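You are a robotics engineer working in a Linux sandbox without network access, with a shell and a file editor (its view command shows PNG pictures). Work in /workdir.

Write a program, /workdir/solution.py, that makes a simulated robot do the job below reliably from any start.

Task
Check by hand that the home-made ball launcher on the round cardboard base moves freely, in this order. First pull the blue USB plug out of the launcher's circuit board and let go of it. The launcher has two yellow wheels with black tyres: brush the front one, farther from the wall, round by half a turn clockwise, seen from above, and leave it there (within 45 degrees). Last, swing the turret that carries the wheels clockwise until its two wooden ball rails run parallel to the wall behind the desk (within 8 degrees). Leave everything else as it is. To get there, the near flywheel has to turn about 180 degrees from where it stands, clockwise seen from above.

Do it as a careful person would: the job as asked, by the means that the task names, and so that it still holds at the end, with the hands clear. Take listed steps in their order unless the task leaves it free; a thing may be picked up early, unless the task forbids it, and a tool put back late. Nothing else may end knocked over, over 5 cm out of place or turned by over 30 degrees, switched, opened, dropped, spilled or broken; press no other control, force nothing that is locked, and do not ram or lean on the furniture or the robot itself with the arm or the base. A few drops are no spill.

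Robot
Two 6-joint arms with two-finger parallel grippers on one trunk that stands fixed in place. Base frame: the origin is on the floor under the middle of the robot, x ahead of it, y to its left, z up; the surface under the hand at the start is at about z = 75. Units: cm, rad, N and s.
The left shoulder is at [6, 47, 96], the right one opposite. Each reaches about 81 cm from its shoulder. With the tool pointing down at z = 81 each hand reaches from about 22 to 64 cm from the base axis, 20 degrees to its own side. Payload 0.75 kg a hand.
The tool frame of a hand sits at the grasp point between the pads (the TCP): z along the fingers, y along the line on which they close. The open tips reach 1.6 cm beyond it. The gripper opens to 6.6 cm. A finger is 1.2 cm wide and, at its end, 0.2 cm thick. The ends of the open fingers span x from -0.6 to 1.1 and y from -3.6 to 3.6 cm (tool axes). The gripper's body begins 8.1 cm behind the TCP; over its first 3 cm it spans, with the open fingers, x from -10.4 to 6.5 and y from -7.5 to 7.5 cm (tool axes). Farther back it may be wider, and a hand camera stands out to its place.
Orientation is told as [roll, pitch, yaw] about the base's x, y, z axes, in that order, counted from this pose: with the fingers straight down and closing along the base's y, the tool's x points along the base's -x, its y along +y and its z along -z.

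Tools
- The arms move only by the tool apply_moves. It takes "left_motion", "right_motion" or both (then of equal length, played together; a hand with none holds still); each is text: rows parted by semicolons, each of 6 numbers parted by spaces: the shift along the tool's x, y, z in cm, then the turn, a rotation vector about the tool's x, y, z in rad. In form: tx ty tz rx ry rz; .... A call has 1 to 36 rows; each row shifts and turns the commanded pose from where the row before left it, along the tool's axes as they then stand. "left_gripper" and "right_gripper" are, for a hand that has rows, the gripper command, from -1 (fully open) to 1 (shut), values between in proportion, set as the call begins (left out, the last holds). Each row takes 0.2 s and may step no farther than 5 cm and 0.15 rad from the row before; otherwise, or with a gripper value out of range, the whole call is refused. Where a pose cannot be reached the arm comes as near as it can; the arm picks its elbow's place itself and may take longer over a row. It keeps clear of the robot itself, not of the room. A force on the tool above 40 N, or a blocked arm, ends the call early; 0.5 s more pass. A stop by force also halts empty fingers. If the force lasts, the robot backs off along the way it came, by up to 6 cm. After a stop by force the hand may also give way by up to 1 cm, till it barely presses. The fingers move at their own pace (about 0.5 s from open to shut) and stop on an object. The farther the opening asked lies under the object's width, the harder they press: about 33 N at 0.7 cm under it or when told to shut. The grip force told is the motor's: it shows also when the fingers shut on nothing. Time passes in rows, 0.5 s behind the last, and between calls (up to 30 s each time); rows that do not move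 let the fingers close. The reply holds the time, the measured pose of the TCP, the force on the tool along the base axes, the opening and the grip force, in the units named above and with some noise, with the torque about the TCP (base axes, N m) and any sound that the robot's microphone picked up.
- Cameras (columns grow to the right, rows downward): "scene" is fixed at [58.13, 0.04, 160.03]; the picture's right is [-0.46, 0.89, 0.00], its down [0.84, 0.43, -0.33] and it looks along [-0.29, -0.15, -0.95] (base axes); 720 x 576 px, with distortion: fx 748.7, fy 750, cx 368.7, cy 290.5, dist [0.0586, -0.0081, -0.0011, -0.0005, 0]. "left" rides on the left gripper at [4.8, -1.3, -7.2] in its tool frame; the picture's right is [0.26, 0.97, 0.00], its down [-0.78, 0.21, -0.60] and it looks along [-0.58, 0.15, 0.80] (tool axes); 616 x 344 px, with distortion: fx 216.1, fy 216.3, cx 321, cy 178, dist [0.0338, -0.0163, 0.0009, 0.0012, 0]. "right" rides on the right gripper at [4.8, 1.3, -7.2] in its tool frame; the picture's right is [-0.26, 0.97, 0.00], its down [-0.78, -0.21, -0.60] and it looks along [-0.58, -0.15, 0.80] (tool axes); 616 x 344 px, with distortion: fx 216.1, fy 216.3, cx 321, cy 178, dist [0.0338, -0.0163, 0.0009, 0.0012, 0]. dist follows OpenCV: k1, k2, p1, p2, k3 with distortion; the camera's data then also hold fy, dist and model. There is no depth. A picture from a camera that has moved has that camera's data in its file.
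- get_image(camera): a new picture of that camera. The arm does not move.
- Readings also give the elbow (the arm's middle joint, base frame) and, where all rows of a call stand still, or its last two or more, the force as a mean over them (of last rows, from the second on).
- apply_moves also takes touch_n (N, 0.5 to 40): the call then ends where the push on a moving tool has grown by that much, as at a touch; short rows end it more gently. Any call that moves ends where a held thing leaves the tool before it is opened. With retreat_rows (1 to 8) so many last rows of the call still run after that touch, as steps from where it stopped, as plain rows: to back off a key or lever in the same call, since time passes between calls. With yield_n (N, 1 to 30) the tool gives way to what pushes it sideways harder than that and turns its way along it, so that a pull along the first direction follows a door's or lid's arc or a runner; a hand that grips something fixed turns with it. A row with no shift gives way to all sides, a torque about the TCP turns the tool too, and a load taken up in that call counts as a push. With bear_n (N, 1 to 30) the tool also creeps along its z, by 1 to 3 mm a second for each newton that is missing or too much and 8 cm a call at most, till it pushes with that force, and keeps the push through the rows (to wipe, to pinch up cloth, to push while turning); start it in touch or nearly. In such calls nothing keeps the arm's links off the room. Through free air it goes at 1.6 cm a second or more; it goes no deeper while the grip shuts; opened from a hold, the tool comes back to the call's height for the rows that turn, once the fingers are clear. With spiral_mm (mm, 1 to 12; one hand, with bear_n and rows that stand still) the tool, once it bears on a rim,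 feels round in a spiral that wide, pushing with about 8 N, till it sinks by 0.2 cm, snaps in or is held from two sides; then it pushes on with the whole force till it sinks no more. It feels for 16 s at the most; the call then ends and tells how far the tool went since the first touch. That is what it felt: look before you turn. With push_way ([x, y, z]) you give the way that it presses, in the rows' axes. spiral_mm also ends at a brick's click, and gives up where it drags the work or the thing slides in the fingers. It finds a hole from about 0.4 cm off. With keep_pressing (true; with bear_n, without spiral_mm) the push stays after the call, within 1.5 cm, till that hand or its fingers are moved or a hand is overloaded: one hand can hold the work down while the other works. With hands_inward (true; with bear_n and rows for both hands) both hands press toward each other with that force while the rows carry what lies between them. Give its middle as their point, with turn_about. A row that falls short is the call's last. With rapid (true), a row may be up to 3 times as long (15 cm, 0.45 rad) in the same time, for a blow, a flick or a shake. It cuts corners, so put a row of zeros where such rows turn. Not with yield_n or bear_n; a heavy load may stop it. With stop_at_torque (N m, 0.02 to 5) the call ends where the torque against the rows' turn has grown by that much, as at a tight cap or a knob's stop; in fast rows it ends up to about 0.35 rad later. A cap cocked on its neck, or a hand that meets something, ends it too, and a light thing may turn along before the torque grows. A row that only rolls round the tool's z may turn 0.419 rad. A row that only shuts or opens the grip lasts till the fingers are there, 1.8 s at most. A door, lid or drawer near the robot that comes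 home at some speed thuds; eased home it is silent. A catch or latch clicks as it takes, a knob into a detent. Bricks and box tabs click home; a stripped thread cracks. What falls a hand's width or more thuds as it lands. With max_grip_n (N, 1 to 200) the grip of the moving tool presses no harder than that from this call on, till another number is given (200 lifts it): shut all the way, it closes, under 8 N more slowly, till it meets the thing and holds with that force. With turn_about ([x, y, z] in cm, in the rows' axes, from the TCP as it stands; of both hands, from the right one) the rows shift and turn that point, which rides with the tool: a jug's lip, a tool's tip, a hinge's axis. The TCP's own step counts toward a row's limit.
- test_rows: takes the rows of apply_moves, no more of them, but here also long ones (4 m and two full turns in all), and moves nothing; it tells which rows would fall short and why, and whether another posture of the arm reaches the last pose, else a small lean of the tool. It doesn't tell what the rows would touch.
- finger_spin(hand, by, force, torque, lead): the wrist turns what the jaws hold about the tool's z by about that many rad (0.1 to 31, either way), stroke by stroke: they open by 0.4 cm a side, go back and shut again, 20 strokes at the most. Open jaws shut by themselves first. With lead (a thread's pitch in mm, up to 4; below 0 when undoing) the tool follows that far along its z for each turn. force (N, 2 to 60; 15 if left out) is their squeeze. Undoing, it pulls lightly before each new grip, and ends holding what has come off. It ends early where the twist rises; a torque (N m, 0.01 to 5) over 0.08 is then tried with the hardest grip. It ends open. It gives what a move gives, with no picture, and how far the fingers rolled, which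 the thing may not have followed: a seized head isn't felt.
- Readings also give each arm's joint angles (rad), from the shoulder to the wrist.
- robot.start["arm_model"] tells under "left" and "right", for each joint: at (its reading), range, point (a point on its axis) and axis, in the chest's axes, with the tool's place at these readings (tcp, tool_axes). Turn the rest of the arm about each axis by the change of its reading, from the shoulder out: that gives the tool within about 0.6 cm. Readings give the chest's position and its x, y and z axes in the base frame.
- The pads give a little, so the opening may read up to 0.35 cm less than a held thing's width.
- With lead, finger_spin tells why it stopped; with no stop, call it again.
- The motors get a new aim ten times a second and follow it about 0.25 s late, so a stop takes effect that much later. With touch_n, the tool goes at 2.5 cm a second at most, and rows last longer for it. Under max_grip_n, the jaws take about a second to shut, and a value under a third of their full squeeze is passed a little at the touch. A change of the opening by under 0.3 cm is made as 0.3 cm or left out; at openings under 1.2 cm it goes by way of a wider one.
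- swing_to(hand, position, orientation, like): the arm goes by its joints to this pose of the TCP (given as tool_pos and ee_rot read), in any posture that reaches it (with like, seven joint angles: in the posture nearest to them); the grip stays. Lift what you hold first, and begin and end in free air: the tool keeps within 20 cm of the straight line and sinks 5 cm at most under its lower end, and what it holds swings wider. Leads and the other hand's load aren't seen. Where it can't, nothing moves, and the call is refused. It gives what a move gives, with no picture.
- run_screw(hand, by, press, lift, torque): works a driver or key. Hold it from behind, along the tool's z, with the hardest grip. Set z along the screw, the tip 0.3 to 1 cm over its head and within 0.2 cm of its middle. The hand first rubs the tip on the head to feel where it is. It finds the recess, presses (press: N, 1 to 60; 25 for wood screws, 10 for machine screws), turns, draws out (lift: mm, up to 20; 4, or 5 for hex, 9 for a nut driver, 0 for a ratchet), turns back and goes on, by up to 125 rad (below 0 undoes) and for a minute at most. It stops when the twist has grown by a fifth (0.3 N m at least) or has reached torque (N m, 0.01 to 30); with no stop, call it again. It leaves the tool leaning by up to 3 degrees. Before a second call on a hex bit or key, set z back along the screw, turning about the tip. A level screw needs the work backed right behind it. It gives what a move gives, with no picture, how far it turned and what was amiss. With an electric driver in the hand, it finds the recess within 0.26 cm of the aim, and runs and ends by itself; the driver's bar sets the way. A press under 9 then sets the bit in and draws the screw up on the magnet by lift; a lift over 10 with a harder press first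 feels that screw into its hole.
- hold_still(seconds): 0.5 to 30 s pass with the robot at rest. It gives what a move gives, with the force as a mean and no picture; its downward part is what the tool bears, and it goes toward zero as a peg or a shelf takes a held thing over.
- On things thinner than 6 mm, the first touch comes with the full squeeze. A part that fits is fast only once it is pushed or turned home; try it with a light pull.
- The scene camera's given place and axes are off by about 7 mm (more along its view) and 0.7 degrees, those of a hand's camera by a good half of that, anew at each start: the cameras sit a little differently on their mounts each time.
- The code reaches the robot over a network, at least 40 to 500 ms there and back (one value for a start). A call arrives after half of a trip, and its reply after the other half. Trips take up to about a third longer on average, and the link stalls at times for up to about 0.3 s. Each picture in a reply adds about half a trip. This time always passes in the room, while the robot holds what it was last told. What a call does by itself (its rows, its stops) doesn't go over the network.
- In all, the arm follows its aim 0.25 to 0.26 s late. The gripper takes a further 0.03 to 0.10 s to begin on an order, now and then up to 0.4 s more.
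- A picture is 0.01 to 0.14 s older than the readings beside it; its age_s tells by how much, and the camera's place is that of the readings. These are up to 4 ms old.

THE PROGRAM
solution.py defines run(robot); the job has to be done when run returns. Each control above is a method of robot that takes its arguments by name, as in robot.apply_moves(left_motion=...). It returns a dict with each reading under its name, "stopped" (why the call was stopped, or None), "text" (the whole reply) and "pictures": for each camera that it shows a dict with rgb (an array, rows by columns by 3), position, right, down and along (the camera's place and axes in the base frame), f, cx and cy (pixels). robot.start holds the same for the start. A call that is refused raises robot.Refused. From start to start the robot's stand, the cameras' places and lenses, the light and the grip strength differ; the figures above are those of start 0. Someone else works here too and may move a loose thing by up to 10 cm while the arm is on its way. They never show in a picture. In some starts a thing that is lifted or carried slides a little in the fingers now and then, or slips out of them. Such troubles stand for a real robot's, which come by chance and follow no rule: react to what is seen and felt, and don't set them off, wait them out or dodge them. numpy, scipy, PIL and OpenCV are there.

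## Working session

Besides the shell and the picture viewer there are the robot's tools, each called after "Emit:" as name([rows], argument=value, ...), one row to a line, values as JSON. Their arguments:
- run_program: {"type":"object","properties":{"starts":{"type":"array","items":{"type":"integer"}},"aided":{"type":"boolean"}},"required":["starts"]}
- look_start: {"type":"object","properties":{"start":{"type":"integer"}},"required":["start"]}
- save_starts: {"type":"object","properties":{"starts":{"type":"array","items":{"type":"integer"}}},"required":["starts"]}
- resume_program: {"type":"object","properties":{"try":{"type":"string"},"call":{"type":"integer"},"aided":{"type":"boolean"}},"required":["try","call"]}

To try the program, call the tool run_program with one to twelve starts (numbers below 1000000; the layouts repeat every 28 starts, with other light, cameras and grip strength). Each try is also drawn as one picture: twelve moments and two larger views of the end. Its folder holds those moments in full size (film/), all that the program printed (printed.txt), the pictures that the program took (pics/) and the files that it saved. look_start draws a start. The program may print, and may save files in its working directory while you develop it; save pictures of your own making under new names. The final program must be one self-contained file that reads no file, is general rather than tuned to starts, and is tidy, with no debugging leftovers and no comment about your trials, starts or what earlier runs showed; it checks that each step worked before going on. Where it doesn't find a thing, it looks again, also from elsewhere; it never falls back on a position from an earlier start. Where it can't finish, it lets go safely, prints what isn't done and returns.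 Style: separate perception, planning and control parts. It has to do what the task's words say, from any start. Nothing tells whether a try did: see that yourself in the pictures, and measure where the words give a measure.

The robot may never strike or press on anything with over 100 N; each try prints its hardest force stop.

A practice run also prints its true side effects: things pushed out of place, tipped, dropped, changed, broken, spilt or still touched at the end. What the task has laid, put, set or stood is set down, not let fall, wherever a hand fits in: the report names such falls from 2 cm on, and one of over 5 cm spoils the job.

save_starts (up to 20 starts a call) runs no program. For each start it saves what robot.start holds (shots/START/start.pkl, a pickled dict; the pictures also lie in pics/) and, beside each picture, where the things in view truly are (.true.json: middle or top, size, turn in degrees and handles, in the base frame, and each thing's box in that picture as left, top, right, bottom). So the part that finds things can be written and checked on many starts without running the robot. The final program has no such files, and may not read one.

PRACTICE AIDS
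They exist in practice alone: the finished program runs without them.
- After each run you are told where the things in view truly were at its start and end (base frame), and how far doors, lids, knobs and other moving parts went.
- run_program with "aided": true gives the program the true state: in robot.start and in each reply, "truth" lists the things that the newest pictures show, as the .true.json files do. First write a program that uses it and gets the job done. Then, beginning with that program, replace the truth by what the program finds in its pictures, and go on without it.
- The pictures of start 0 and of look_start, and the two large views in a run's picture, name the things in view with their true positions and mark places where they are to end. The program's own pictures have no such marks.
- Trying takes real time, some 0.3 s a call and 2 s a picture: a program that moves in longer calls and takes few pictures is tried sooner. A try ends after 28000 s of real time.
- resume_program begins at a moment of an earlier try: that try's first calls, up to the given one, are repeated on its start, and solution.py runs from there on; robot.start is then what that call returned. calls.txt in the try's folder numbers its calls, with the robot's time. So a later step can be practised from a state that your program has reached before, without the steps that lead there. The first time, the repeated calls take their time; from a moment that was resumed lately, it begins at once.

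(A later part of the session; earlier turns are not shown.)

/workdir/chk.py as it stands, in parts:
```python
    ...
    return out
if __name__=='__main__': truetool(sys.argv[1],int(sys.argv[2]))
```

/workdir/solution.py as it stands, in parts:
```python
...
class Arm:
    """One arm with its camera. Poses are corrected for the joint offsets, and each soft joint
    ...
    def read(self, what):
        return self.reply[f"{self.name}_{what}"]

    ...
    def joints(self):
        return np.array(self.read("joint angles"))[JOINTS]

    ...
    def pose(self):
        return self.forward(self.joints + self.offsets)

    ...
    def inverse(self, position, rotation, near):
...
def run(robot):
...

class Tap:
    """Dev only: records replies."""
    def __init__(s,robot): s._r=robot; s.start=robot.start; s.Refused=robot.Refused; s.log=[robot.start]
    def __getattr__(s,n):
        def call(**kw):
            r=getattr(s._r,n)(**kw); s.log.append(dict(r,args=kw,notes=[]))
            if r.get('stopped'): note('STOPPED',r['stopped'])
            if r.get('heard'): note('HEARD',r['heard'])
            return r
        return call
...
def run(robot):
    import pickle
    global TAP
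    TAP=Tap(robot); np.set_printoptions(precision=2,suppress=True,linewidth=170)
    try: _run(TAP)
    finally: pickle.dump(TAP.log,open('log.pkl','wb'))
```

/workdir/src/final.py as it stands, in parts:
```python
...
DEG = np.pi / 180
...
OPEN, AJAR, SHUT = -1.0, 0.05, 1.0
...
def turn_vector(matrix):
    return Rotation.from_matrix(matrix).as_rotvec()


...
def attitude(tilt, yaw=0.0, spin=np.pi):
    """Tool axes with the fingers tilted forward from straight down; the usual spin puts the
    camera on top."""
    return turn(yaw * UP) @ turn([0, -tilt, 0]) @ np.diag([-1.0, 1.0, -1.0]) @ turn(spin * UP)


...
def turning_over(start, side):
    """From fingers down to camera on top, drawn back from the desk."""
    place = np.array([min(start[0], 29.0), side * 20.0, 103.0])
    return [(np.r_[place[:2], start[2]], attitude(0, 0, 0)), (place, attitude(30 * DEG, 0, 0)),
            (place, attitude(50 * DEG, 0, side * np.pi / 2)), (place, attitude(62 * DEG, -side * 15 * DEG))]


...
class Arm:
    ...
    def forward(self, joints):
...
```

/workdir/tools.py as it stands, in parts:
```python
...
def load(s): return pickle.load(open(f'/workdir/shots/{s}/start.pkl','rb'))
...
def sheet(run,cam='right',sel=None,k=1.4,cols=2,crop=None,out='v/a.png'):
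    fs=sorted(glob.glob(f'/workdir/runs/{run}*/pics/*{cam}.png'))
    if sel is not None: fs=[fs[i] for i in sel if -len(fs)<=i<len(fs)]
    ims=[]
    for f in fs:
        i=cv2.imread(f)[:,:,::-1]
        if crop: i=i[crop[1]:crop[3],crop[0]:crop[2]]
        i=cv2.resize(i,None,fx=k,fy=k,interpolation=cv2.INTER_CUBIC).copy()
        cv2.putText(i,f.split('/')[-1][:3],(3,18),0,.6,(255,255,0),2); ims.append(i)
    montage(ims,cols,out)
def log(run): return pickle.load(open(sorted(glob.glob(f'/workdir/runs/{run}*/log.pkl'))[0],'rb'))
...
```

View /workdir/runs/016_start0/film.png

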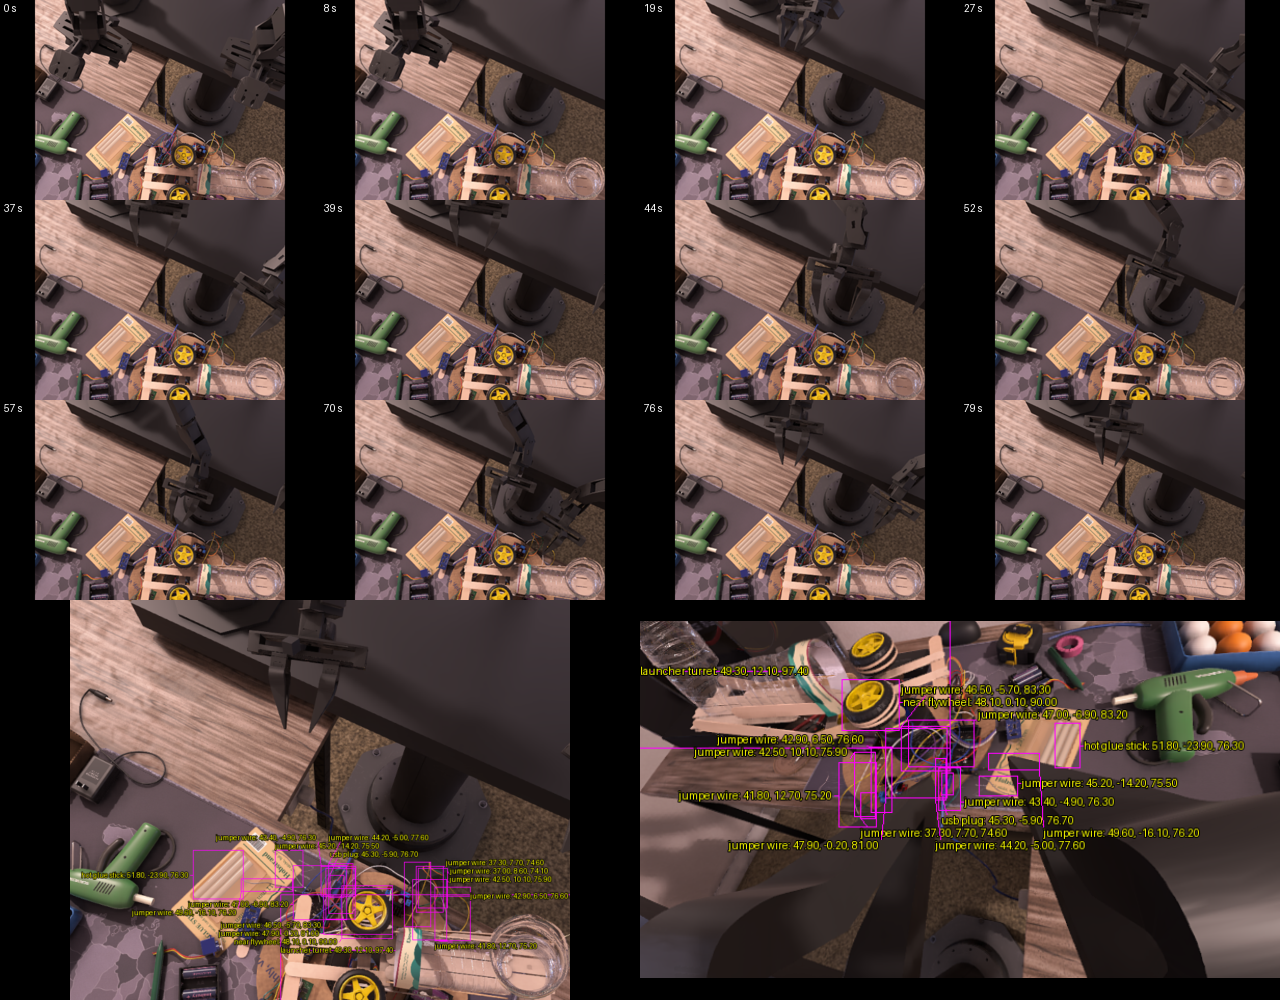

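```bash
cd /workdir && cat > replay.py <<'EOF'
"""dev: run a run's own solution.py against its log, printing aims and leads"""
import sys,glob,types
from tools import *
np.set_printoptions(precision=2,suppress=True,linewidth=220)
def replay(run,a=0,b=999,src=None,setup=None):
    L=log(run); d=glob.glob(f'/workdir/runs/{run}*')[0]
    code=open(src or d+'/solution.py').read().split('class Tap:')[0]
    M=types.ModuleType('M'); sys.modules['M']=M; exec(code,M.__dict__)
    class R:
        start=L[0]; k=0
        class Refused(Exception): pass
        def __getattr__(s,n):
            def call(**kw):
                s.k+=1; return L[s.k]
            return call
    r=R(); mv=M.Arm.move
    def move(s,*p,**k):
        old=s.joints; o=mv(s,*p,**k)
        if a<=r.k<=b:
            goal=s.inverse(*p[-1],s.joints); i=lambda x:np.round(x*1e3).astype(int)
            print(r.k,s.name[0],'miss',s.pose[0]-p[-1][0],'wanted',i(goal-old),'err',i(s.joints-goal),'aim-q',i(s.aim-s.joints),'leads',i(s.leads[0]),i(s.leads[1]),'q0 %.3f'%s.joints[0])
        return o
    M.Arm.move=move
    if setup: setup(M,r)
    M.run(r)
if __name__=='__main__': replay(sys.argv[1],*map(int,sys.argv[2:]))
EOF
python replay.py 016; python -c "
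from tools import *
print(load(0)['arm_model']['left']['range'])"
```

```text
2 l miss [0.04 0.25 0.28] wanted [  261  -729  1376 -1299  -808 -2372] err [ -1 -11   4  -3   5  -4] aim-q [-2 -9  4  0 -9  0] leads [ -3  -9 -10   0  -9   0] [ 3 26  4  4  2  6] q0 1.333
4 r miss [-0.01 -0.07  0.18] wanted [  750  -390   906 -1309  -692 -1867] err [  6  -1   3 -13  13  14] aim-q [ -9 -19   5  10 -17 -18] leads [ -9 -19  -9  10 -17 -18] [ 0 20  5 10 -2 -3] q0 1.318
6 l miss [ 0.06  0.02 -0.29] wanted [-103  569 -345 -352   39  379] err [-3  3  0  6 -8 -2] aim-q [  0  23 -10  -6  10   8] leads [  0 -10 -10  -6  -5   1] [ 5 23  4  2 10  8] q0 1.227
8 l miss [-0.09 -0.14 -0.37] wanted [-118   -5 -496  709 -107 -914] err [ 3  9 -4  4  6  0] aim-q [-3 14 -5 -3  4  0] leads [ -3 -15  -5  -8  -5   0] [ 3 14  7 -3 10  8] q0 1.112
10 l miss [0.16 0.2  0.07] wanted [ 139  206    2 -257  157  472] err [-3 -2  4 -7  3  8] aim-q [ 6 16 -9 -1  6 -1] leads [ -2 -14  -9  -1  -6  -4] [ 6 16  5  1  6 -1] q0 1.248
12 l miss [ 0.02 -0.08 -0.54] wanted [-180  -30  101  -73 -335  -88] err [ 0 12 -5  7 -1  0] aim-q [ -1 -25   9  -8  -6  -4] leads [ -1 -25  -7  -8  -6  -4] [ 6 10  9 -3  7 -1] q0 1.068
14 l miss [ 0.07 -0.03  0.35] wanted [ 162 -208  392 -354  300  482] err [ 0 -3 -3 -4  5 -2] aim-q [  6 -22  13  -4   2   1] leads [ -1 -22  -5  -4  -8  -3] [ 6 11 13 -1  2  1] q0 1.230
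15 l miss [-0.08  0.1   0.19] wanted [  26 -407  361  195 -145 -181] err [  2 -10   7  -8   0   7] aim-q [  4 -13   6   7  -8 -11] leads [ -2 -13  -8   0  -8 -11] [ 4 16  6  7  2 -3] q0 1.258
17 r miss [ 0.26 -0.18 -0.53] wanted [ -75  590 -396 -312   59  341] err [ -7  10  -6  17  -3 -13] aim-q [-2 10 -3 -7  0 10] leads [ -2 -24  -3  -7 -15 -11] [ 3 10  8  2  0 10] q0 1.236
19 r miss [ 0.01 -0.11 -0.21] wanted [-113   -4 -497  684  -98 -887] err [  1   0   9 -11  -1   0] aim-q [ -3  10 -12  13   2 -11] leads [ -3 -24 -12  -1 -15 -11] [ 3 10  4 13  2 10] q0 1.124
21 r miss [ 0.17 -0.01  0.12] wanted [ 136  214  -20 -233  160  454] err [-3 -1 -1 -4 -3  7] aim-q [  6  11 -11   3   5   3] leads [ -1 -24 -11   3 -13 -15] [ 6 11  4 15  5  3] q0 1.257
23 r miss [ 0.    0.25 -0.31] wanted [-174  -36  115  -63 -328  -90] err [  3  12  -9  -2   3 -13] aim-q [ -4 -36  13   5 -16  -2] leads [ -4 -36  -7   5 -16  -2] [ 5  5 13 17  3 10] q0 1.086
25 r miss [-0.17 -0.18 -0.04] wanted [ 141 -114  208  115  280  298] err [ 2 -6 10  2 -1 14] aim-q [  3 -29   3  15   5  -4] leads [ -5 -29 -12   4 -15  -9] [ 3  8  3 15  5 -4] q0 1.229
26 r miss [0.26 0.03 0.18] wanted [ -18  135  123 -218 -112  282] err [ -7  -3  -6   7  -6 -11] aim-q [ 2 11 10 -3 -9  7] leads [  2 -28  -9  -3  -9  -3] [ 6 11 10 11  8  7] q0 1.204
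27 r miss [ 0.09 -0.    0.09] wanted [ 7  3  6 -7  6 11] err [  0   2   1 -12   6   6] aim-q [6 9 9 8 2 1] leads [  2 -29  -9   8 -12  -6] [ 6  9  9 17  2  1] q0 1.211
29 r miss [-0.05  0.09 -0.02] wanted [-28 104 -65 -40 -28  44] err [ 2  1 -4  5  0 -9] aim-q [  0   8  -5   3 -12  10] leads [  0 -29  -5   3 -12  -2] [ 6  8 11 14  2 10] q0 1.185
31 r miss [ 0.02 -0.02 -0.01] wanted [-66 101 -64 -84 -41  52] err [-2 -3  1  4 -8 -3] aim-q [ 3 11 -7  0 -5 13] leads [  3 -28  -7   0  -5   0] [ 7 11 10 12  5 13] q0 1.117
33 l miss [-0.37  1.3   2.46] wanted [  12  655 -292 -156   67  444] err [  -5 -103   72   -5  -14  -34] aim-q [  9 119 -80  12  16  31] leads [  0  39 -80   2  -1   6] [  9 119 -30  12  16  31] q0 1.265
34 l miss [-0.16  0.26 -0.67] wanted [-160  294 -235 -169  -67   85] err [ -4   9  14 -32  -7  35] aim-q [  4 110 -95  34   6  -4] leads [  4  34 -95  28   6 -11] [ 11 110 -37  34  19  -4] q0 1.101
35 l miss [ 0.34 -0.78  1.92] wanted [  4  -9 -14  32   7 -35] err [  0 -36  -9   1  -3 -15] aim-q [ 11  70 -86  33  22   3] leads [  4  70 -86  28   7   3] [ 11 128 -33  33  22   3] q0 1.105
36 l miss [-0.85  1.75 -1.76] wanted [ 0 36  9 -1  3 15] err [  0  16  50 -16   7  11] aim-q [ 11 112 -83  43  15  -8] leads [   4   62 -111   41    4   -8] [ 11 112 -83  43  15  -3] q0 1.105
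Stopped: the left hand does not get to where it is needed. Not done: pull the USB plug, turn the front wheel, swing the turret.
37 r miss [ 0.01 -0.18 -0.23] wanted [ 123 -198  117  152   91  -95] err [-1  4  3  0  2  6] aim-q [  8 -32   7  12   4  -6] leads [  3 -32  -8  -1  -6  -6] [ 8  9  7 12  4 10] q0 1.239
38 r miss [-0.26  0.06  0.4 ] wanted [ -44 -689  510  -86 -132 -209] err [ 11 -12   2   0   8   7] aim-q [ -8 -20   5  12 -14 -13] leads [ -8 -20  -9  -1 -14 -13] [ 2 15  5 12  0  6] q0 1.206
39 l miss [ 0.11 -0.41  0.8 ] wanted [ 165 -207  113  190   74  -62] err [  1 -14 -13  16   1 -27] aim-q [ 10  76 -70  28  14  18] leads [   3   76 -105   28    3   11] [ 10 119 -70  33  14  18] q0 1.271
40 l miss [ 0.29 -0.65  1.5 ] wanted [ -45 -602  311   92  -94 -369] err [ -6 -18 -50  69  -7 -88] aim-q [ 10  95 -20 -36  10  98] leads [ 10  95 -80 -36  10  62] [ 13 128 -20  -7  17  98] q0 1.220
[[-3.05433, 3.05433], [-1.81514, 1.22173], [0.0, 0.0], [0.03491, 3.10669], [-3.05433, 3.05433], [-1.8326, 2.19911], [-3.05433, 3.05433]]
```

```bash
cd /workdir && python -c "
from tools import *
L=log('016')
for k in (33,34,35,39,40): print(k,{a:b for a,b in L[k].items() if a not in ('args','text','pictures','notes') and not a.startswith('right') and not a.startswith('chest')}); print(L[k]['text'][:60], '...', L[k]['text'][-330:-110])
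print(L[33]['args'])
"; python replay.py 015_start0 12 19 2>&1 | head -12
```

```text
33 {'stopped': None, 'time': 61.6, 'left_tool_pos': [33.3, 12.72, 87.47], 'left_ee_rot': [-0.023, 1.056, 2.981], 'left_ft_force': [-2.7, 11.2, 4.8], 'left_wrist_torque': [-0.08, 0.41, -0.18], 'left_gripper_width': 0.0, 'left_finger_force': 26.2, 'left_joint angles': [1.265, 0.367, 0.0, 2.164, -1.597, 0.908, -0.733], 'left_elbow': [10.9, 31.51, 121.9], 'left hand out of reach, approached as far as the arm can': "row 7 (row 7: the arm would meet the robot's body; short by 1.5 cm and 0.017 rad)", "left joints allow a turn about the tool's z of": [2.269, -3.665], 'truth': [{'name': 'usb plug', 'centre': [45.3, -5.9, 76.7], 'size': [1.4, 1.2, 4.4], 'yaw': -90.0, 'tilt': 90, 'foot_top_z': [76.2, 77.3]}, {'name': 'near flywheel', 'centre': [48.1, 0.1, 90.0], 'moves': 'turns', 'axis': [0.0, 0.0, 1.0], 'pivot': [48.1, 0.1, 90.0], 'now': -0.0, 'shut_open': [0.0, 360.0]}, {'name': 'launcher turret', 'centre': [49.3, 12.1, 97.4], 'handles': [[50.7, -8.1, 88.1]], 'moves': 'turns', 'axis': [0.0, 0.0, 1.0], 'pivot': [54.6, 2.9, 84.8], 'now': 20.0, 'shut_open': [0.0, 30.0]}, {'name': 'jumper wire', 'centre': [44.2, -5.0, 77.6], 'corners': [[49.3, -5.0, 77.7], [49.3, -5.0, 77.7], [40.7, -5.3, 77.3], [40.8, -5.7, 77.4]], 'top_z': 77.8}, {'name': 'jumper wire', 'centre': [43.4, -4.9, 76.3], 'corners': [[47.4, -7.4, 77.5], [42.4, 0.1, 76.2], [42.4, 0.1, 76.2], [43.8, -8.0, 76.1]], 'top_z': 77.5}, {'name': 'jumper wire', 'centre': [46.5, -5.7, 83.3], 'corners': [[49.0, -1.0, 85.3], [49.0, -1.0, 85.3], [43.8, -6.9, 83.5], [45.3, -7.0, 84.6]], 'top_z': 85.4}, {'name': 'jumper wire', 'centre': [47.0, -6.9, 83.2], 'corners': [[52.6, -9.4, 78.0], [49.9, -1.9, 85.6], [43.5, -5.6, 85.7], [45.7, -9.0, 81.8]], 'top_z':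 86.5}, {'name': 'jumper wire', 'centre': [43.6, -1.9, 75.8], 'corners': [[52.6, -1.2, 75.9], [39.0, 4.4, 76.3], [38.6, -1.3, 75.8], [48.3, -3.7, 75.8]], 'top_z': 76.3}, {'name': 'jumper wire', 'centre': [47.9, -0.2, 81.0], 'corners': [[52.4, -4.1, 79.4], [41.4, 2.1, 77.4], [41.4, 2.1, 77.4], [52.4, -4.3, 77.4]], 'top_z': 82.9}, {'name': 'jumper wire', 'centre': [45.2, -14.2, 75.5], 'corners': [[47.2, -10.9, 75.7], [47.2, -10.9, 75.7], [44.0, -17.8, 75.5], [44.0, -17.8, 75.5]], 'top_z': 75.7}, {'name': 'sensor lead', 'centre': [52.9, -8.6, 77.9], 'corners': [[55.5, -12.8, 76.8], [55.2, -4.5, 78.6], [52.9, -5.3, 78.9], [52.0, -10.4, 77.3]], 'top_z': 78.9}, {'name': 'sensor lead', 'centre': [53.2, -8.6, 78.0], 'corners': [[55.7, -12.7, 76.8], [55.4, -4.5, 78.6], [52.8, -5.9, 79.0], [52.2, -10.4, 77.3]], 'top_z': 79.1}, {'name': 'sensor lead', 'centre': [53.4, -8.6, 78.0], 'corners': [[55.9, -12.7, 76.8], [55.6, -4.5, 78.6], [53.1, -6.0, 79.1], [52.0, -10.0, 77.6]], 'top_z': 79.2}, {'name': 'sensor lead', 'centre': [53.6, -8.6, 78.0], 'corners': [[56.1, -12.6, 76.7], [55.8, -4.5, 78.6], [53.3, -6.0, 79.1], [52.2, -10.0, 77.6]], 'top_z': 79.2}, {'name': 'jumper wire', 'centre': [42.9, 6.5, 76.6], 'corners': [[51.9, 7.9, 77.4], [51.9, 7.9, 77.4], [33.8, 6.0, 74.2], [33.8, 6.0, 74.2]], 'top_z': 77.4}, {'name': 'jumper wire', 'centre': [49.6, -16.1, 76.2], 'corners': [[50.8, -20.1, 76.5], [48.5, -12.0, 75.7], [48.5, -12.0, 75.7], [50.8, -20.1, 76.5]], 'top_z': 76.9}]}
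time: 61.6
left_tool_pos: [33.3, 12.72, 87.47]
left_ee_rot:  ...  -0.2, -0.33]
right_gripper_width: 3.08
right_finger_force: 0.0
right_joint angles: [1.117, 0.7, 0.0, 1.768, -1.473, 0.815, -0.81]
right_elbow: [16.49, -25.51, 115.08]
left joints allow a turn about the tool's z of: [2.2
34 {'stopped': None, 'time': 63.7, 'left_tool_pos': [40.59, 10.59, 80.05], 'left_ee_rot': [-0.016, 1.052, 3.004], 'left_ft_force': [-6.5, 9.1, 7.3], 'left_wrist_torque': [0.03, -0.3, 0.32], 'left_gripper_width': 0.0, 'left_finger_force': 25.7, 'left_joint angles': [1.101, 0.67, 0.0, 1.943, -1.798, 0.834, -0.613], 'left_elbow': [16.5, 26.2, 115.79], "left joints allow a turn about the tool's z of": [2.443, -3.665], 'truth': [{'name': 'usb plug', 'centre': [45.3, -5.9, 76.7], 'size': [1.4, 1.2, 4.4], 'yaw': -90.0, 'tilt': 90, 'foot_top_z': [76.2, 77.3]}, {'name': 'near flywheel', 'centre': [48.1, 0.1, 90.0], 'moves': 'turns', 'axis': [0.0, 0.0, 1.0], 'pivot': [48.1, 0.1, 90.0], 'now': -0.0, 'shut_open': [0.0, 360.0]}, {'name': 'launcher turret', 'centre': [49.3, 12.1, 97.4], 'handles': [[50.7, -8.1, 88.1]], 'moves': 'turns', 'axis': [0.0, 0.0, 1.0], 'pivot': [54.6, 2.9, 84.8], 'now': 20.0, 'shut_open': [0.0, 30.0]}, {'name': 'jumper wire', 'centre': [44.2, -5.0, 77.6], 'corners': [[49.3, -5.0, 77.7], [49.3, -5.0, 77.7], [40.7, -5.3, 77.3], [40.8, -5.7, 77.4]], 'top_z': 77.8}, {'name': 'jumper wire', 'centre': [42.5, 10.1, 75.9], 'corners': [[51.2, 11.0, 76.7], [51.2, 11.0, 76.7], [37.3, 8.2, 75.5], [38.9, 5.2, 76.3]], 'top_z': 76.7}, {'name': 'jumper wire', 'centre': [42.9, 6.5, 76.6], 'corners': [[51.9, 7.9, 77.4], [51.9, 7.9, 77.4], [33.8, 6.0, 74.2], [33.8, 6.0, 74.2]], 'top_z': 77.4}, {'name': 'jumper wire', 'centre': [43.4, -4.9, 76.3], 'corners': [[47.4, -7.4, 77.5], [42.4, 0.1, 76.2],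 [42.4, 0.1, 76.2], [43.8, -8.0, 76.1]], 'top_z': 77.5}, {'name': 'jumper wire', 'centre': [46.5, -5.7, 83.3], 'corners': [[49.0, -1.0, 85.3], [49.0, -1.0, 85.3], [43.8, -6.9, 83.5], [45.3, -7.0, 84.6]], 'top_z': 85.4}, {'name': 'jumper wire', 'centre': [41.8, 12.7, 75.2], 'corners': [[49.4, 10.1, 76.1], [37.5, 14.3, 74.3], [35.7, 10.7, 72.3], [49.4, 10.1, 76.1]], 'top_z': 76.4}, {'name': 'jumper wire', 'centre': [37.3, 7.7, 74.6], 'corners': [[42.5, 7.0, 76.5], [41.5, 8.6, 76.8], [34.4, 9.0, 72.7], [34.2, 5.8, 72.1]], 'top_z': 76.8}, {'name': 'jumper wire', 'centre': [47.0, -6.9, 83.2], 'corners': [[52.6, -9.4, 78.0], [49.9, -1.9, 85.6], [43.5, -5.6, 85.7], [45.7, -9.0, 81.8]], 'top_z': 86.5}, {'name': 'jumper wire', 'centre': [37.0, 8.6, 74.1], 'corners': [[41.8, 7.0, 76.3], [39.7, 9.1, 76.0], [34.2, 9.1, 72.4], [35.0, 5.5, 72.3]], 'top_z': 76.3}, {'name': 'jumper wire', 'centre': [43.6, -1.9, 75.8], 'corners': [[52.6, -1.2, 75.9], [39.0, 4.4, 76.3], [38.6, -1.3, 75.8], [48.3, -3.7, 75.8]], 'top_z': 76.3}, {'name': 'jumper wire', 'centre': [47.9, -0.2, 81.0], 'corners': [[52.4, -4.1, 79.4], [41.4, 2.1, 77.4], [41.4, 2.1, 77.4], [52.4, -4.3, 77.4]], 'top_z': 82.9}, {'name': 'jumper wire', 'centre': [45.2, -14.2, 75.5], 'corners': [[47.2, -10.9, 75.7], [47.2, -10.9, 75.7], [44.0, -17.8, 75.5], [44.0, -17.8, 75.5]], 'top_z': 75.7}, {'name': 'sensor lead', 'centre': [52.9, -8.6, 77.9], 'corners': [[55.5, -12.8, 76.8], [55.2, -4.5, 78.6], [52.9, -5.3, 78.9], [52.0, -10.4, 77.3]], 'top_z': 78.9}]}
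time: 63.7
left_tool_pos: [40.59, 10.59, 80.05]
left_ee_rot: ... -0.16, -0.21]
right_gripper_width: 3.08
right_finger_force: 0.0
right_joint angles: [1.117, 0.7, 0.0, 1.766, -1.473, 0.815, -0.81]
right_elbow: [16.49, -25.51, 115.08]
left joints allow a turn about the tool's z of: [2.4
35 {'stopped': None, 'time': 65.1, 'left_tool_pos': [41.1, 9.65, 82.58], 'left_ee_rot': [0.028, 1.077, 3.044], 'left_ft_force': [1.0, 3.0, -7.6], 'left_wrist_torque': [-0.09, 0.36, -0.3], 'left_gripper_width': 0.0, 'left_finger_force': 25.9, 'left_joint angles': [1.105, 0.625, 0.0, 1.92, -1.765, 0.838, -0.663], 'left_elbow': [16.12, 27.0, 116.8], "left joints allow a turn about the tool's z of": [2.269, -3.665], 'truth': [{'name': 'usb plug', 'centre': [45.3, -5.9, 76.7], 'size': [1.4, 1.2, 4.4], 'yaw': -90.0, 'tilt': 90, 'foot_top_z': [76.2, 77.3]}, {'name': 'near flywheel', 'centre': [48.1, 0.1, 90.0], 'moves': 'turns', 'axis': [0.0, 0.0, 1.0], 'pivot': [48.1, 0.1, 90.0], 'now': -0.0, 'shut_open': [0.0, 360.0]}, {'name': 'launcher turret', 'centre': [49.3, 12.1, 97.4], 'handles': [[50.7, -8.1, 88.1]], 'moves': 'turns', 'axis': [0.0, 0.0, 1.0], 'pivot': [54.6, 2.9, 84.8], 'now': 20.0, 'shut_open': [0.0, 30.0]}, {'name': 'jumper wire', 'centre': [44.2, -5.0, 77.6], 'corners': [[49.3, -5.0, 77.7], [49.3, -5.0, 77.7], [40.7, -5.3, 77.3], [40.8, -5.7, 77.4]], 'top_z': 77.8}, {'name': 'jumper wire', 'centre': [43.4, -4.9, 76.3], 'corners': [[47.4, -7.4, 77.5], [42.4, 0.1, 76.2], [42.4, 0.1, 76.2], [43.8, -8.0, 76.1]], 'top_z': 77.5}, {'name': 'jumper wire', 'centre': [46.5, -5.7, 83.3], 'corners': [[49.0, -1.0, 85.3], [49.0, -1.0, 85.3], [43.8, -6.9, 83.5], [45.3, -7.0, 84.6]], 'top_z': 85.4}, {'name': 'jumper wire', 'centre': [47.0, -6.9, 83.2], 'corners': [[52.6, -9.4, 78.0], [49.9, -1.9, 85.6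], [43.5, -5.6, 85.7], [45.7, -9.0, 81.8]], 'top_z': 86.5}, {'name': 'jumper wire', 'centre': [42.9, 6.5, 76.6], 'corners': [[51.9, 7.9, 77.4], [51.9, 7.9, 77.4], [33.8, 6.0, 74.2], [33.8, 6.0, 74.2]], 'top_z': 77.4}, {'name': 'jumper wire', 'centre': [43.6, -1.9, 75.8], 'corners': [[52.6, -1.2, 75.9], [39.0, 4.4, 76.3], [38.6, -1.3, 75.8], [48.3, -3.7, 75.8]], 'top_z': 76.3}, {'name': 'jumper wire', 'centre': [42.5, 10.1, 75.9], 'corners': [[51.2, 11.0, 76.7], [51.2, 11.0, 76.7], [37.3, 8.2, 75.5], [38.9, 5.2, 76.3]], 'top_z': 76.7}, {'name': 'jumper wire', 'centre': [41.8, 12.7, 75.2], 'corners': [[49.4, 10.1, 76.1], [37.5, 14.3, 74.3], [35.7, 10.7, 72.3], [49.4, 10.1, 76.1]], 'top_z': 76.4}, {'name': 'jumper wire', 'centre': [37.3, 7.7, 74.6], 'corners': [[42.5, 7.0, 76.5], [41.5, 8.6, 76.8], [34.4, 9.0, 72.7], [34.2, 5.8, 72.1]], 'top_z': 76.8}, {'name': 'jumper wire', 'centre': [47.9, -0.2, 81.0], 'corners': [[52.4, -4.1, 79.4], [41.4, 2.1, 77.4], [41.4, 2.1, 77.4], [52.4, -4.3, 77.4]], 'top_z': 82.9}, {'name': 'jumper wire', 'centre': [37.0, 8.6, 74.1], 'corners': [[41.8, 7.0, 76.3], [39.7, 9.1, 76.0], [34.2, 9.1, 72.4], [35.0, 5.5, 72.3]], 'top_z': 76.3}, {'name': 'jumper wire', 'centre': [45.2, -14.2, 75.5], 'corners': [[47.2, -10.9, 75.7], [47.2, -10.9, 75.7], [44.0, -17.8, 75.5], [44.0, -17.8, 75.5]], 'top_z': 75.7}, {'name': 'sensor lead', 'centre': [52.9, -8.6, 77.9], 'corners': [[55.5, -12.8, 76.8], [55.2, -4.5, 78.6], [52.9, -5.3, 78.9], [52.0, -10.4, 77.3]], 'top_z': 78.9}]}
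time: 65.1
left_tool_pos: [41.1, 9.65, 82.58]
left_ee_rot: [ ... .17, -0.23]
right_gripper_width: 3.08
right_finger_force: 0.1
right_joint angles: [1.117, 0.702, 0.0, 1.766, -1.473, 0.815, -0.81]
right_elbow: [16.49, -25.51, 115.08]
left joints allow a turn about the tool's z of: [2.2
39 {'stopped': None, 'time': 76.5, 'left_tool_pos': [33.82, 11.02, 85.81], 'left_ee_rot': [-0.019, 1.054, 3.009], 'left_ft_force': [5.8, -12.1, -10.6], 'left_wrist_torque': [-0.11, 0.15, -0.35], 'left_gripper_width': 0.0, 'left_finger_force': 25.6, 'left_joint angles': [1.271, 0.456, 0.0, 2.079, -1.576, 0.923, -0.726], 'left_elbow': [11.5, 29.29, 120.3], "left joints allow a turn about the tool's z of": [2.269, -3.665], 'truth': [{'name': 'usb plug', 'centre': [45.3, -5.9, 76.7], 'size': [1.4, 1.2, 4.4], 'yaw': -90.0, 'tilt': 90, 'foot_top_z': [76.2, 77.3]}, {'name': 'near flywheel', 'centre': [48.1, 0.1, 90.0], 'moves': 'turns', 'axis': [0.0, 0.0, 1.0], 'pivot': [48.1, 0.1, 90.0], 'now': -0.0, 'shut_open': [0.0, 360.0]}, {'name': 'launcher turret', 'centre': [49.3, 12.1, 97.4], 'handles': [[50.7, -8.1, 88.1]], 'moves': 'turns', 'axis': [0.0, 0.0, 1.0], 'pivot': [54.6, 2.9, 84.8], 'now': 20.0, 'shut_open': [0.0, 30.0]}, {'name': 'jumper wire', 'centre': [37.3, 7.7, 74.6], 'corners': [[42.5, 7.0, 76.5], [41.5, 8.6, 76.8], [34.4, 9.0, 72.7], [34.2, 5.8, 72.1]], 'top_z': 76.8}, {'name': 'jumper wire', 'centre': [37.0, 8.6, 74.1], 'corners': [[41.8, 7.0, 76.3], [39.7, 9.1, 76.0], [34.2, 9.1, 72.4], [35.0, 5.5, 72.3]], 'top_z': 76.3}, {'name': 'jumper wire', 'centre': [42.5, 10.1, 75.9], 'corners': [[51.2, 11.0, 76.7], [51.2, 11.0, 76.7], [37.3, 8.2, 75.5], [38.9, 5.2, 76.3]], 'top_z': 76.7}, {'name': 'jumper wire', 'centre': [42.9, 6.5, 76.6], 'corners': [[51.9, 7.9, 77.4], [51.9, 7.9, 77.4], [33.8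, 6.0, 74.2], [33.8, 6.0, 74.2]], 'top_z': 77.4}, {'name': 'jumper wire', 'centre': [41.8, 12.7, 75.2], 'corners': [[49.4, 10.1, 76.1], [37.5, 14.3, 74.3], [35.7, 10.7, 72.3], [49.4, 10.1, 76.1]], 'top_z': 76.4}, {'name': 'jumper wire', 'centre': [47.9, -0.2, 81.0], 'corners': [[52.4, -4.1, 79.4], [41.4, 2.1, 77.4], [41.4, 2.1, 77.4], [52.4, -4.3, 77.4]], 'top_z': 82.9}, {'name': 'jumper wire', 'centre': [43.6, -1.9, 75.8], 'corners': [[52.6, -1.2, 75.9], [39.0, 4.4, 76.3], [38.6, -1.3, 75.8], [48.3, -3.7, 75.8]], 'top_z': 76.3}, {'name': 'string of hot glue', 'centre': [44.2, 21.3, 75.3], 'size': [0.8, 5.2, 0.1], 'yaw': -90.0, 'tilt': 0, 'foot_top_z': [75.3, 75.4]}, {'name': 'jumper wire', 'centre': [44.2, -5.0, 77.6], 'corners': [[49.3, -5.0, 77.7], [49.3, -5.0, 77.7], [40.7, -5.3, 77.3], [40.8, -5.7, 77.4]], 'top_z': 77.8}, {'name': 'jumper wire', 'centre': [43.4, -4.9, 76.3], 'corners': [[47.4, -7.4, 77.5], [42.4, 0.1, 76.2], [42.4, 0.1, 76.2], [43.8, -8.0, 76.1]], 'top_z': 77.5}, {'name': 'jumper wire', 'centre': [46.5, -5.7, 83.3], 'corners': [[49.0, -1.0, 85.3], [49.0, -1.0, 85.3], [43.8, -6.9, 83.5], [45.3, -7.0, 84.6]], 'top_z': 85.4}, {'name': 'AA battery', 'centre': [52.4, 13.8, 76.6], 'size': [5.0, 1.5, 1.4], 'yaw': -92.0, 'tilt': 0, 'foot_top_z': [75.9, 77.4]}, {'name': 'jumper wire', 'centre': [47.0, -6.9, 83.2], 'corners': [[52.6, -9.4, 78.0], [49.9, -1.9, 85.6], [43.5, -5.6, 85.7], [45.7, -9.0, 81.8]], 'top_z': 86.5}]}
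time: 76.5
left_tool_pos: [33.82, 11.02, 85.81]
left_ee_rot: ... 08, -0.33]
right_gripper_width: 3.08
right_finger_force: 0.0
right_joint angles: [1.204, -0.197, 0.0, 2.405, -1.405, 0.784, -1.103]
right_elbow: [5.99, -46.99, 126.61]
left joints allow a turn about the tool's z of: [2.2
40 {'stopped': None, 'time': 79.0, 'left_tool_pos': [31.75, 18.59, 99.88], 'left_ee_rot': [0.003, 1.068, 2.896], 'left_ft_force': [4.9, -13.5, -2.4], 'left_wrist_torque': [0.1, -0.26, 0.17], 'left_gripper_width': 0.0, 'left_finger_force': 25.9, 'left_joint angles': [1.22, -0.164, 0.0, 2.34, -1.415, 0.822, -1.183], 'left_elbow': [6.3, 46.09, 126.6], "left joints allow a turn about the tool's z of": [1.745, -4.189], 'truth': [{'name': 'usb plug', 'centre': [45.3, -5.9, 76.7], 'size': [1.4, 1.2, 4.4], 'yaw': -90.0, 'tilt': 90, 'foot_top_z': [76.2, 77.3]}, {'name': 'near flywheel', 'centre': [48.1, 0.1, 90.0], 'moves': 'turns', 'axis': [0.0, 0.0, 1.0], 'pivot': [48.1, 0.1, 90.0], 'now': -0.0, 'shut_open': [0.0, 360.0]}, {'name': 'launcher turret', 'centre': [49.3, 12.1, 97.4], 'handles': [[50.7, -8.1, 88.1]], 'moves': 'turns', 'axis': [0.0, 0.0, 1.0], 'pivot': [54.6, 2.9, 84.8], 'now': 20.0, 'shut_open': [0.0, 30.0]}, {'name': 'jumper wire', 'centre': [47.0, -6.9, 83.2], 'corners': [[52.6, -9.4, 78.0], [49.9, -1.9, 85.6], [43.5, -5.6, 85.7], [45.7, -9.0, 81.8]], 'top_z': 86.5}, {'name': 'jumper wire', 'centre': [46.5, -5.7, 83.3], 'corners': [[49.0, -1.0, 85.3], [49.0, -1.0, 85.3], [43.8, -6.9, 83.5], [45.3, -7.0, 84.6]], 'top_z': 85.4}, {'name': 'jumper wire', 'centre': [41.8, 12.7, 75.2], 'corners': [[49.4, 10.1, 76.1], [37.5, 14.3, 74.3], [35.7, 10.7, 72.3], [49.4, 10.1, 76.1]], 'top_z': 76.4}, {'name': 'jumper wire', 'centre': [42.5, 10.1, 75.9], 'corners': [[51.2, 11.0, 76.7], [51.2, 11.0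, 76.7], [37.3, 8.2, 75.5], [38.9, 5.2, 76.3]], 'top_z': 76.7}, {'name': 'jumper wire', 'centre': [45.2, -14.2, 75.5], 'corners': [[47.2, -10.9, 75.7], [47.2, -10.9, 75.7], [44.0, -17.8, 75.5], [44.0, -17.8, 75.5]], 'top_z': 75.7}, {'name': 'jumper wire', 'centre': [37.3, 7.7, 74.6], 'corners': [[42.5, 7.0, 76.5], [41.5, 8.6, 76.8], [34.4, 9.0, 72.7], [34.2, 5.8, 72.1]], 'top_z': 76.8}, {'name': 'string of hot glue', 'centre': [44.2, 21.3, 75.3], 'size': [0.8, 5.2, 0.1], 'yaw': -90.0, 'tilt': 0, 'foot_top_z': [75.3, 75.4]}, {'name': 'jumper wire', 'centre': [37.0, 8.6, 74.1], 'corners': [[41.8, 7.0, 76.3], [39.7, 9.1, 76.0], [34.2, 9.1, 72.4], [35.0, 5.5, 72.3]], 'top_z': 76.3}, {'name': 'jumper wire', 'centre': [42.9, 6.5, 76.6], 'corners': [[51.9, 7.9, 77.4], [51.9, 7.9, 77.4], [33.8, 6.0, 74.2], [33.8, 6.0, 74.2]], 'top_z': 77.4}, {'name': 'jumper wire', 'centre': [44.2, -5.0, 77.6], 'corners': [[49.3, -5.0, 77.7], [49.3, -5.0, 77.7], [40.7, -5.3, 77.3], [40.8, -5.7, 77.4]], 'top_z': 77.8}, {'name': 'jumper wire', 'centre': [43.4, -4.9, 76.3], 'corners': [[47.4, -7.4, 77.5], [42.4, 0.1, 76.2], [42.4, 0.1, 76.2], [43.8, -8.0, 76.1]], 'top_z': 77.5}, {'name': 'jumper wire', 'centre': [49.6, -16.1, 76.2], 'corners': [[50.8, -20.1, 76.5], [48.5, -12.0, 75.7], [48.5, -12.0, 75.7], [50.8, -20.1, 76.5]], 'top_z': 76.9}, {'name': 'jumper wire', 'centre': [47.9, -0.2, 81.0], 'corners': [[52.4, -4.1, 79.4], [41.4, 2.1, 77.4], [41.4, 2.1, 77.4], [52.4, -4.3, 77.4]], 'top_z': 82.9}]}
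time: 79.0
left_tool_pos: [31.75, 18.59, 99.88]
left_ee_rot: ... .12, -0.29]
right_gripper_width: 3.08
right_finger_force: 0.1
right_joint angles: [1.204, -0.199, 0.0, 2.405, -1.405, 0.782, -1.103]
right_elbow: [6.0, -47.09, 126.61]
left joints allow a turn about the tool's z of: [1.7
{'left_motion': '-0.13424 0.27731 0.47074 0.01261 0.00128 0.00777;-1.76691 1.14670 1.86668 0.02140 -0.00473 -0.00982;-1.77663 1.17288 1.84691 0.02096 -0.00505 -0.00968;-1.78608 1.19655 1.82770 0.02061 -0.00544 -0.00959;-1.79467 1.21810 1.80929 0.02034 -0.00586 -0.00955;-1.80219 1.23796 1.79177 0.02014 -0.00629 -0.00954;-0.99407 0.69114 0.97666 0.01101 -0.00364 -0.00525;-0.61951 0.29099 0.52920 0.01046 -0.00584 -0.00732;-0.27134 0.19045 0.26424 0.00301 -0.00101 -0.00143', 'left_gripper': 1.0}
Traceback (most recent call last):
  File "/workdir/replay.py", line 26, in <module>
    if __name__=='__main__': replay(sys.argv[1],*map(int,sys.argv[2:]))
                             ~~~~~~^^^^^^^^^^^^^^^^^^^^^^^^^^^^^^^^^^^^
  File "/workdir/replay.py", line 25, in replay
    M.run(r)
    ~~~~~^^^
  File "<string>", line 580, in run
NameError: name 'note' is not defined. Did you mean: 'None'?
```

```bash
cd /workdir && cat > src/exp2.py <<'EOF'


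def run(robot):
    L,R=Arm(robot,'left'),Arm(robot,'right')
    for a in(L,R): a.move(*turning_over(a.pose[0],a.side),grip=OPEN)
    first=True
    for a,y,yaw,tilt in((L,11,-8,60),(L,19,-15,62),(R,-6,0,58),(R,-9,19,48),(R,-18,15,62)):
        for x in(28,31,33,35,37,39,41):
            p,A=a.forward(a.aim); B=attitude(tilt*DEG,yaw*DEG); g=np.array([x,y,104.])
            rows=[np.r_[A.T@(g-p),turn_vector(A.T@B)]]+[np.r_[B.T@[0,0,-1],0,0,0]]*28
            r=robot.test_rows(**{a.name+'_motion':';'.join(' '.join('%.4f'%v for v in w) for w in rows)})
            print(a.name,y,tilt,'x',x,r['text'][:130].replace('\n',' | '))
EOF
cat src/final.py src/exp2.py > solution.py
```

```text
(no output)
```

Emit:
run_program(starts=[0], aided=true)

```text
start 0: the program ran to its end; ended at 26 s after 39 calls; force stops 0; side effects: none; picture: runs/017_start0/film.png
truly, at the start (base frame, cm): usb plug middle [45.3, -5.9, 76.7], turned -90.0 degrees; near flywheel middle [48.1, 0.1, 90.0], turned to -0.0 degrees (shut 0.0, open 360.0); launcher turret middle [49.3, 12.1, 97.4], turned to 20.0 degrees (shut 0.0, open 30.0); jumper wire middle [46.5, -5.7, 83.3]; jumper wire middle [47.0, -6.9, 83.2]; jumper wire middle [47.9, -0.2, 81.0]; jumper wire middle [37.3, 7.7, 74.6]; jumper wire middle [42.9, 6.5, 76.6]; hot glue stick middle [51.8, -23.9, 76.3], turned -16.0 degrees; hot glue stick middle [52.1, -22.7, 76.3], turned -16.0 degrees; jumper wire middle [37.0, 8.6, 74.1]; hot glue stick middle [52.4, -21.5, 76.3], turned -16.0 degrees; far flywheel middle [58.0, 3.6, 90.2], turned to -0.0 degrees (shut 0.0, open 360.0); jumper wire middle [42.5, 10.1, 75.9]; jumper wire middle [49.6, -16.1, 76.2]; jumper wire middle [45.2, -14.2, 75.5]
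truly, at the end (base frame, cm): usb plug middle [45.3, -5.9, 76.7], turned -90.0 degrees; near flywheel middle [48.1, 0.1, 90.0], turned to -0.0 degrees (shut 0.0, open 360.0); launcher turret middle [49.3, 12.1, 97.4], turned to 20.0 degrees (shut 0.0, open 30.0); jumper wire middle [47.0, -6.9, 83.2]; jumper wire middle [46.5, -5.7, 83.3]; jumper wire middle [41.8, 12.7, 75.2]; jumper wire middle [42.5, 10.1, 75.9]; jumper wire middle [37.3, 7.7, 74.6]; jumper wire middle [37.0, 8.6, 74.1]; jumper wire middle [45.2, -14.2, 75.5]; jumper wire middle [42.9, 6.5, 76.6]; jumper wire middle [44.2, -5.0, 77.6]; jumper wire middle [43.4, -4.9, 76.3]; jumper wire middle [49.6, -16.1, 76.2]; jumper wire middle [47.9, -0.2, 81.0]; jumper wire middle [43.6, -1.9, 75.8]
truly, parts that move: near flywheel turns from 0 (shut) to 360 (open) degrees: -0 at the start, -0 to -0 on the way, -0 at the end; launcher turret turns from 0 (shut) to 30 (open) degrees: 20 at the start, 20 to 20 on the way, 20 at the end; far flywheel turns from 0 (shut) to 360 (open) degrees: -0 at the start, -0 to -0 on the way, -0 at the end
7 every row is in reach
left 11 60 x 39 every row is in reach
left 11 60 x 41 every row is in reach
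left 19 62 x 28 left hand would fall short: row 18, 19, 20, 21, 22, 23, 24, 25, 26, 27, 28, 29 (row 18: the arm would meet the robot's body; short
left 19 62 x 31 left hand would fall short: row 18, 19, 20, 21, 22, 23, 24, 25, 26, 27, 28, 29 (row 18: the arm would meet the robot's body; short
left 19 62 x 33 left hand would fall short: row 19, 20, 21, 22, 23, 24, 25, 26, 27, 28, 29 (row 19: the arm would meet the robot's body; short by 
left 19 62 x 35 every row is in reach
left 19 62 x 37 every row is in reach
left 19 62 x 39 every row is in reach
left 19 62 x 41 every row is in reach
right -6 58 x 28 right hand would fall short: row 19, 20, 21, 22, 23, 24, 25, 26, 27, 28, 29 (row 19: the arm would meet the robot's body; short by
right -6 58 x 31 right hand would fall short: row 19, 20, 21, 22, 23, 24, 25, 26, 27, 28, 29 (row 19: the arm would meet the robot's body; short by
right -6 58 x 33 right hand would fall short: row 19, 20, 21, 22, 23, 24, 25, 26, 27, 28, 29 (row 19: the arm would meet the robot's body; short by
right -6 58 x 35 every row is in reach
right -6 58 x 37 every row is in reach
right -6 58 x 39 every row is in reach
right -6 58 x 41 every row is in reach
right -9 48 x 28 right hand would fall short: row 21, 22, 23, 24, 25, 26, 27, 28, 29 (row 21: the arm would meet the robot's body; short by 0.5 cm 
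right -9 48 x 31 right hand would fall short: row 21, 22, 23, 24, 25, 26, 27, 28, 29 (row 21: the arm would meet the robot's body; short by 0.4 cm 
right -9 48 x 33 right hand would fall short: row 22, 23, 24, 25, 26, 27, 28, 29 (row 22: the arm would meet the robot's body; short by 0.7 cm and 
right -9 48 x 35 every row is in reach
right -9 48 x 37 every row is in reach
right -9 48 x 39 every row is in reach
right -9 48 x 41 every row is in reach
right -18 62 x 28 right hand would fall short: row 18, 19, 20, 21, 22, 23, 24, 25, 26, 27, 28, 29 (row 18: the arm would meet the robot's body; shor
right -18 62 x 31 right hand would fall short: row 18, 19, 20, 21, 22, 23, 24, 25, 26, 27, 28, 29 (row 18: the arm would meet the robot's body; shor
right -18 62 x 33 right hand would fall short: row 19, 20, 21 (row 19: the arm would meet the robot's body; short by 0.8 cm and 0.0 rad; another pos
right -18 62 x 35 every row is in reach
right -18 62 x 37 every row is in reach
right -18 62 x 39 every row is in reach
right -18 62 x 41 every row is in reach
```

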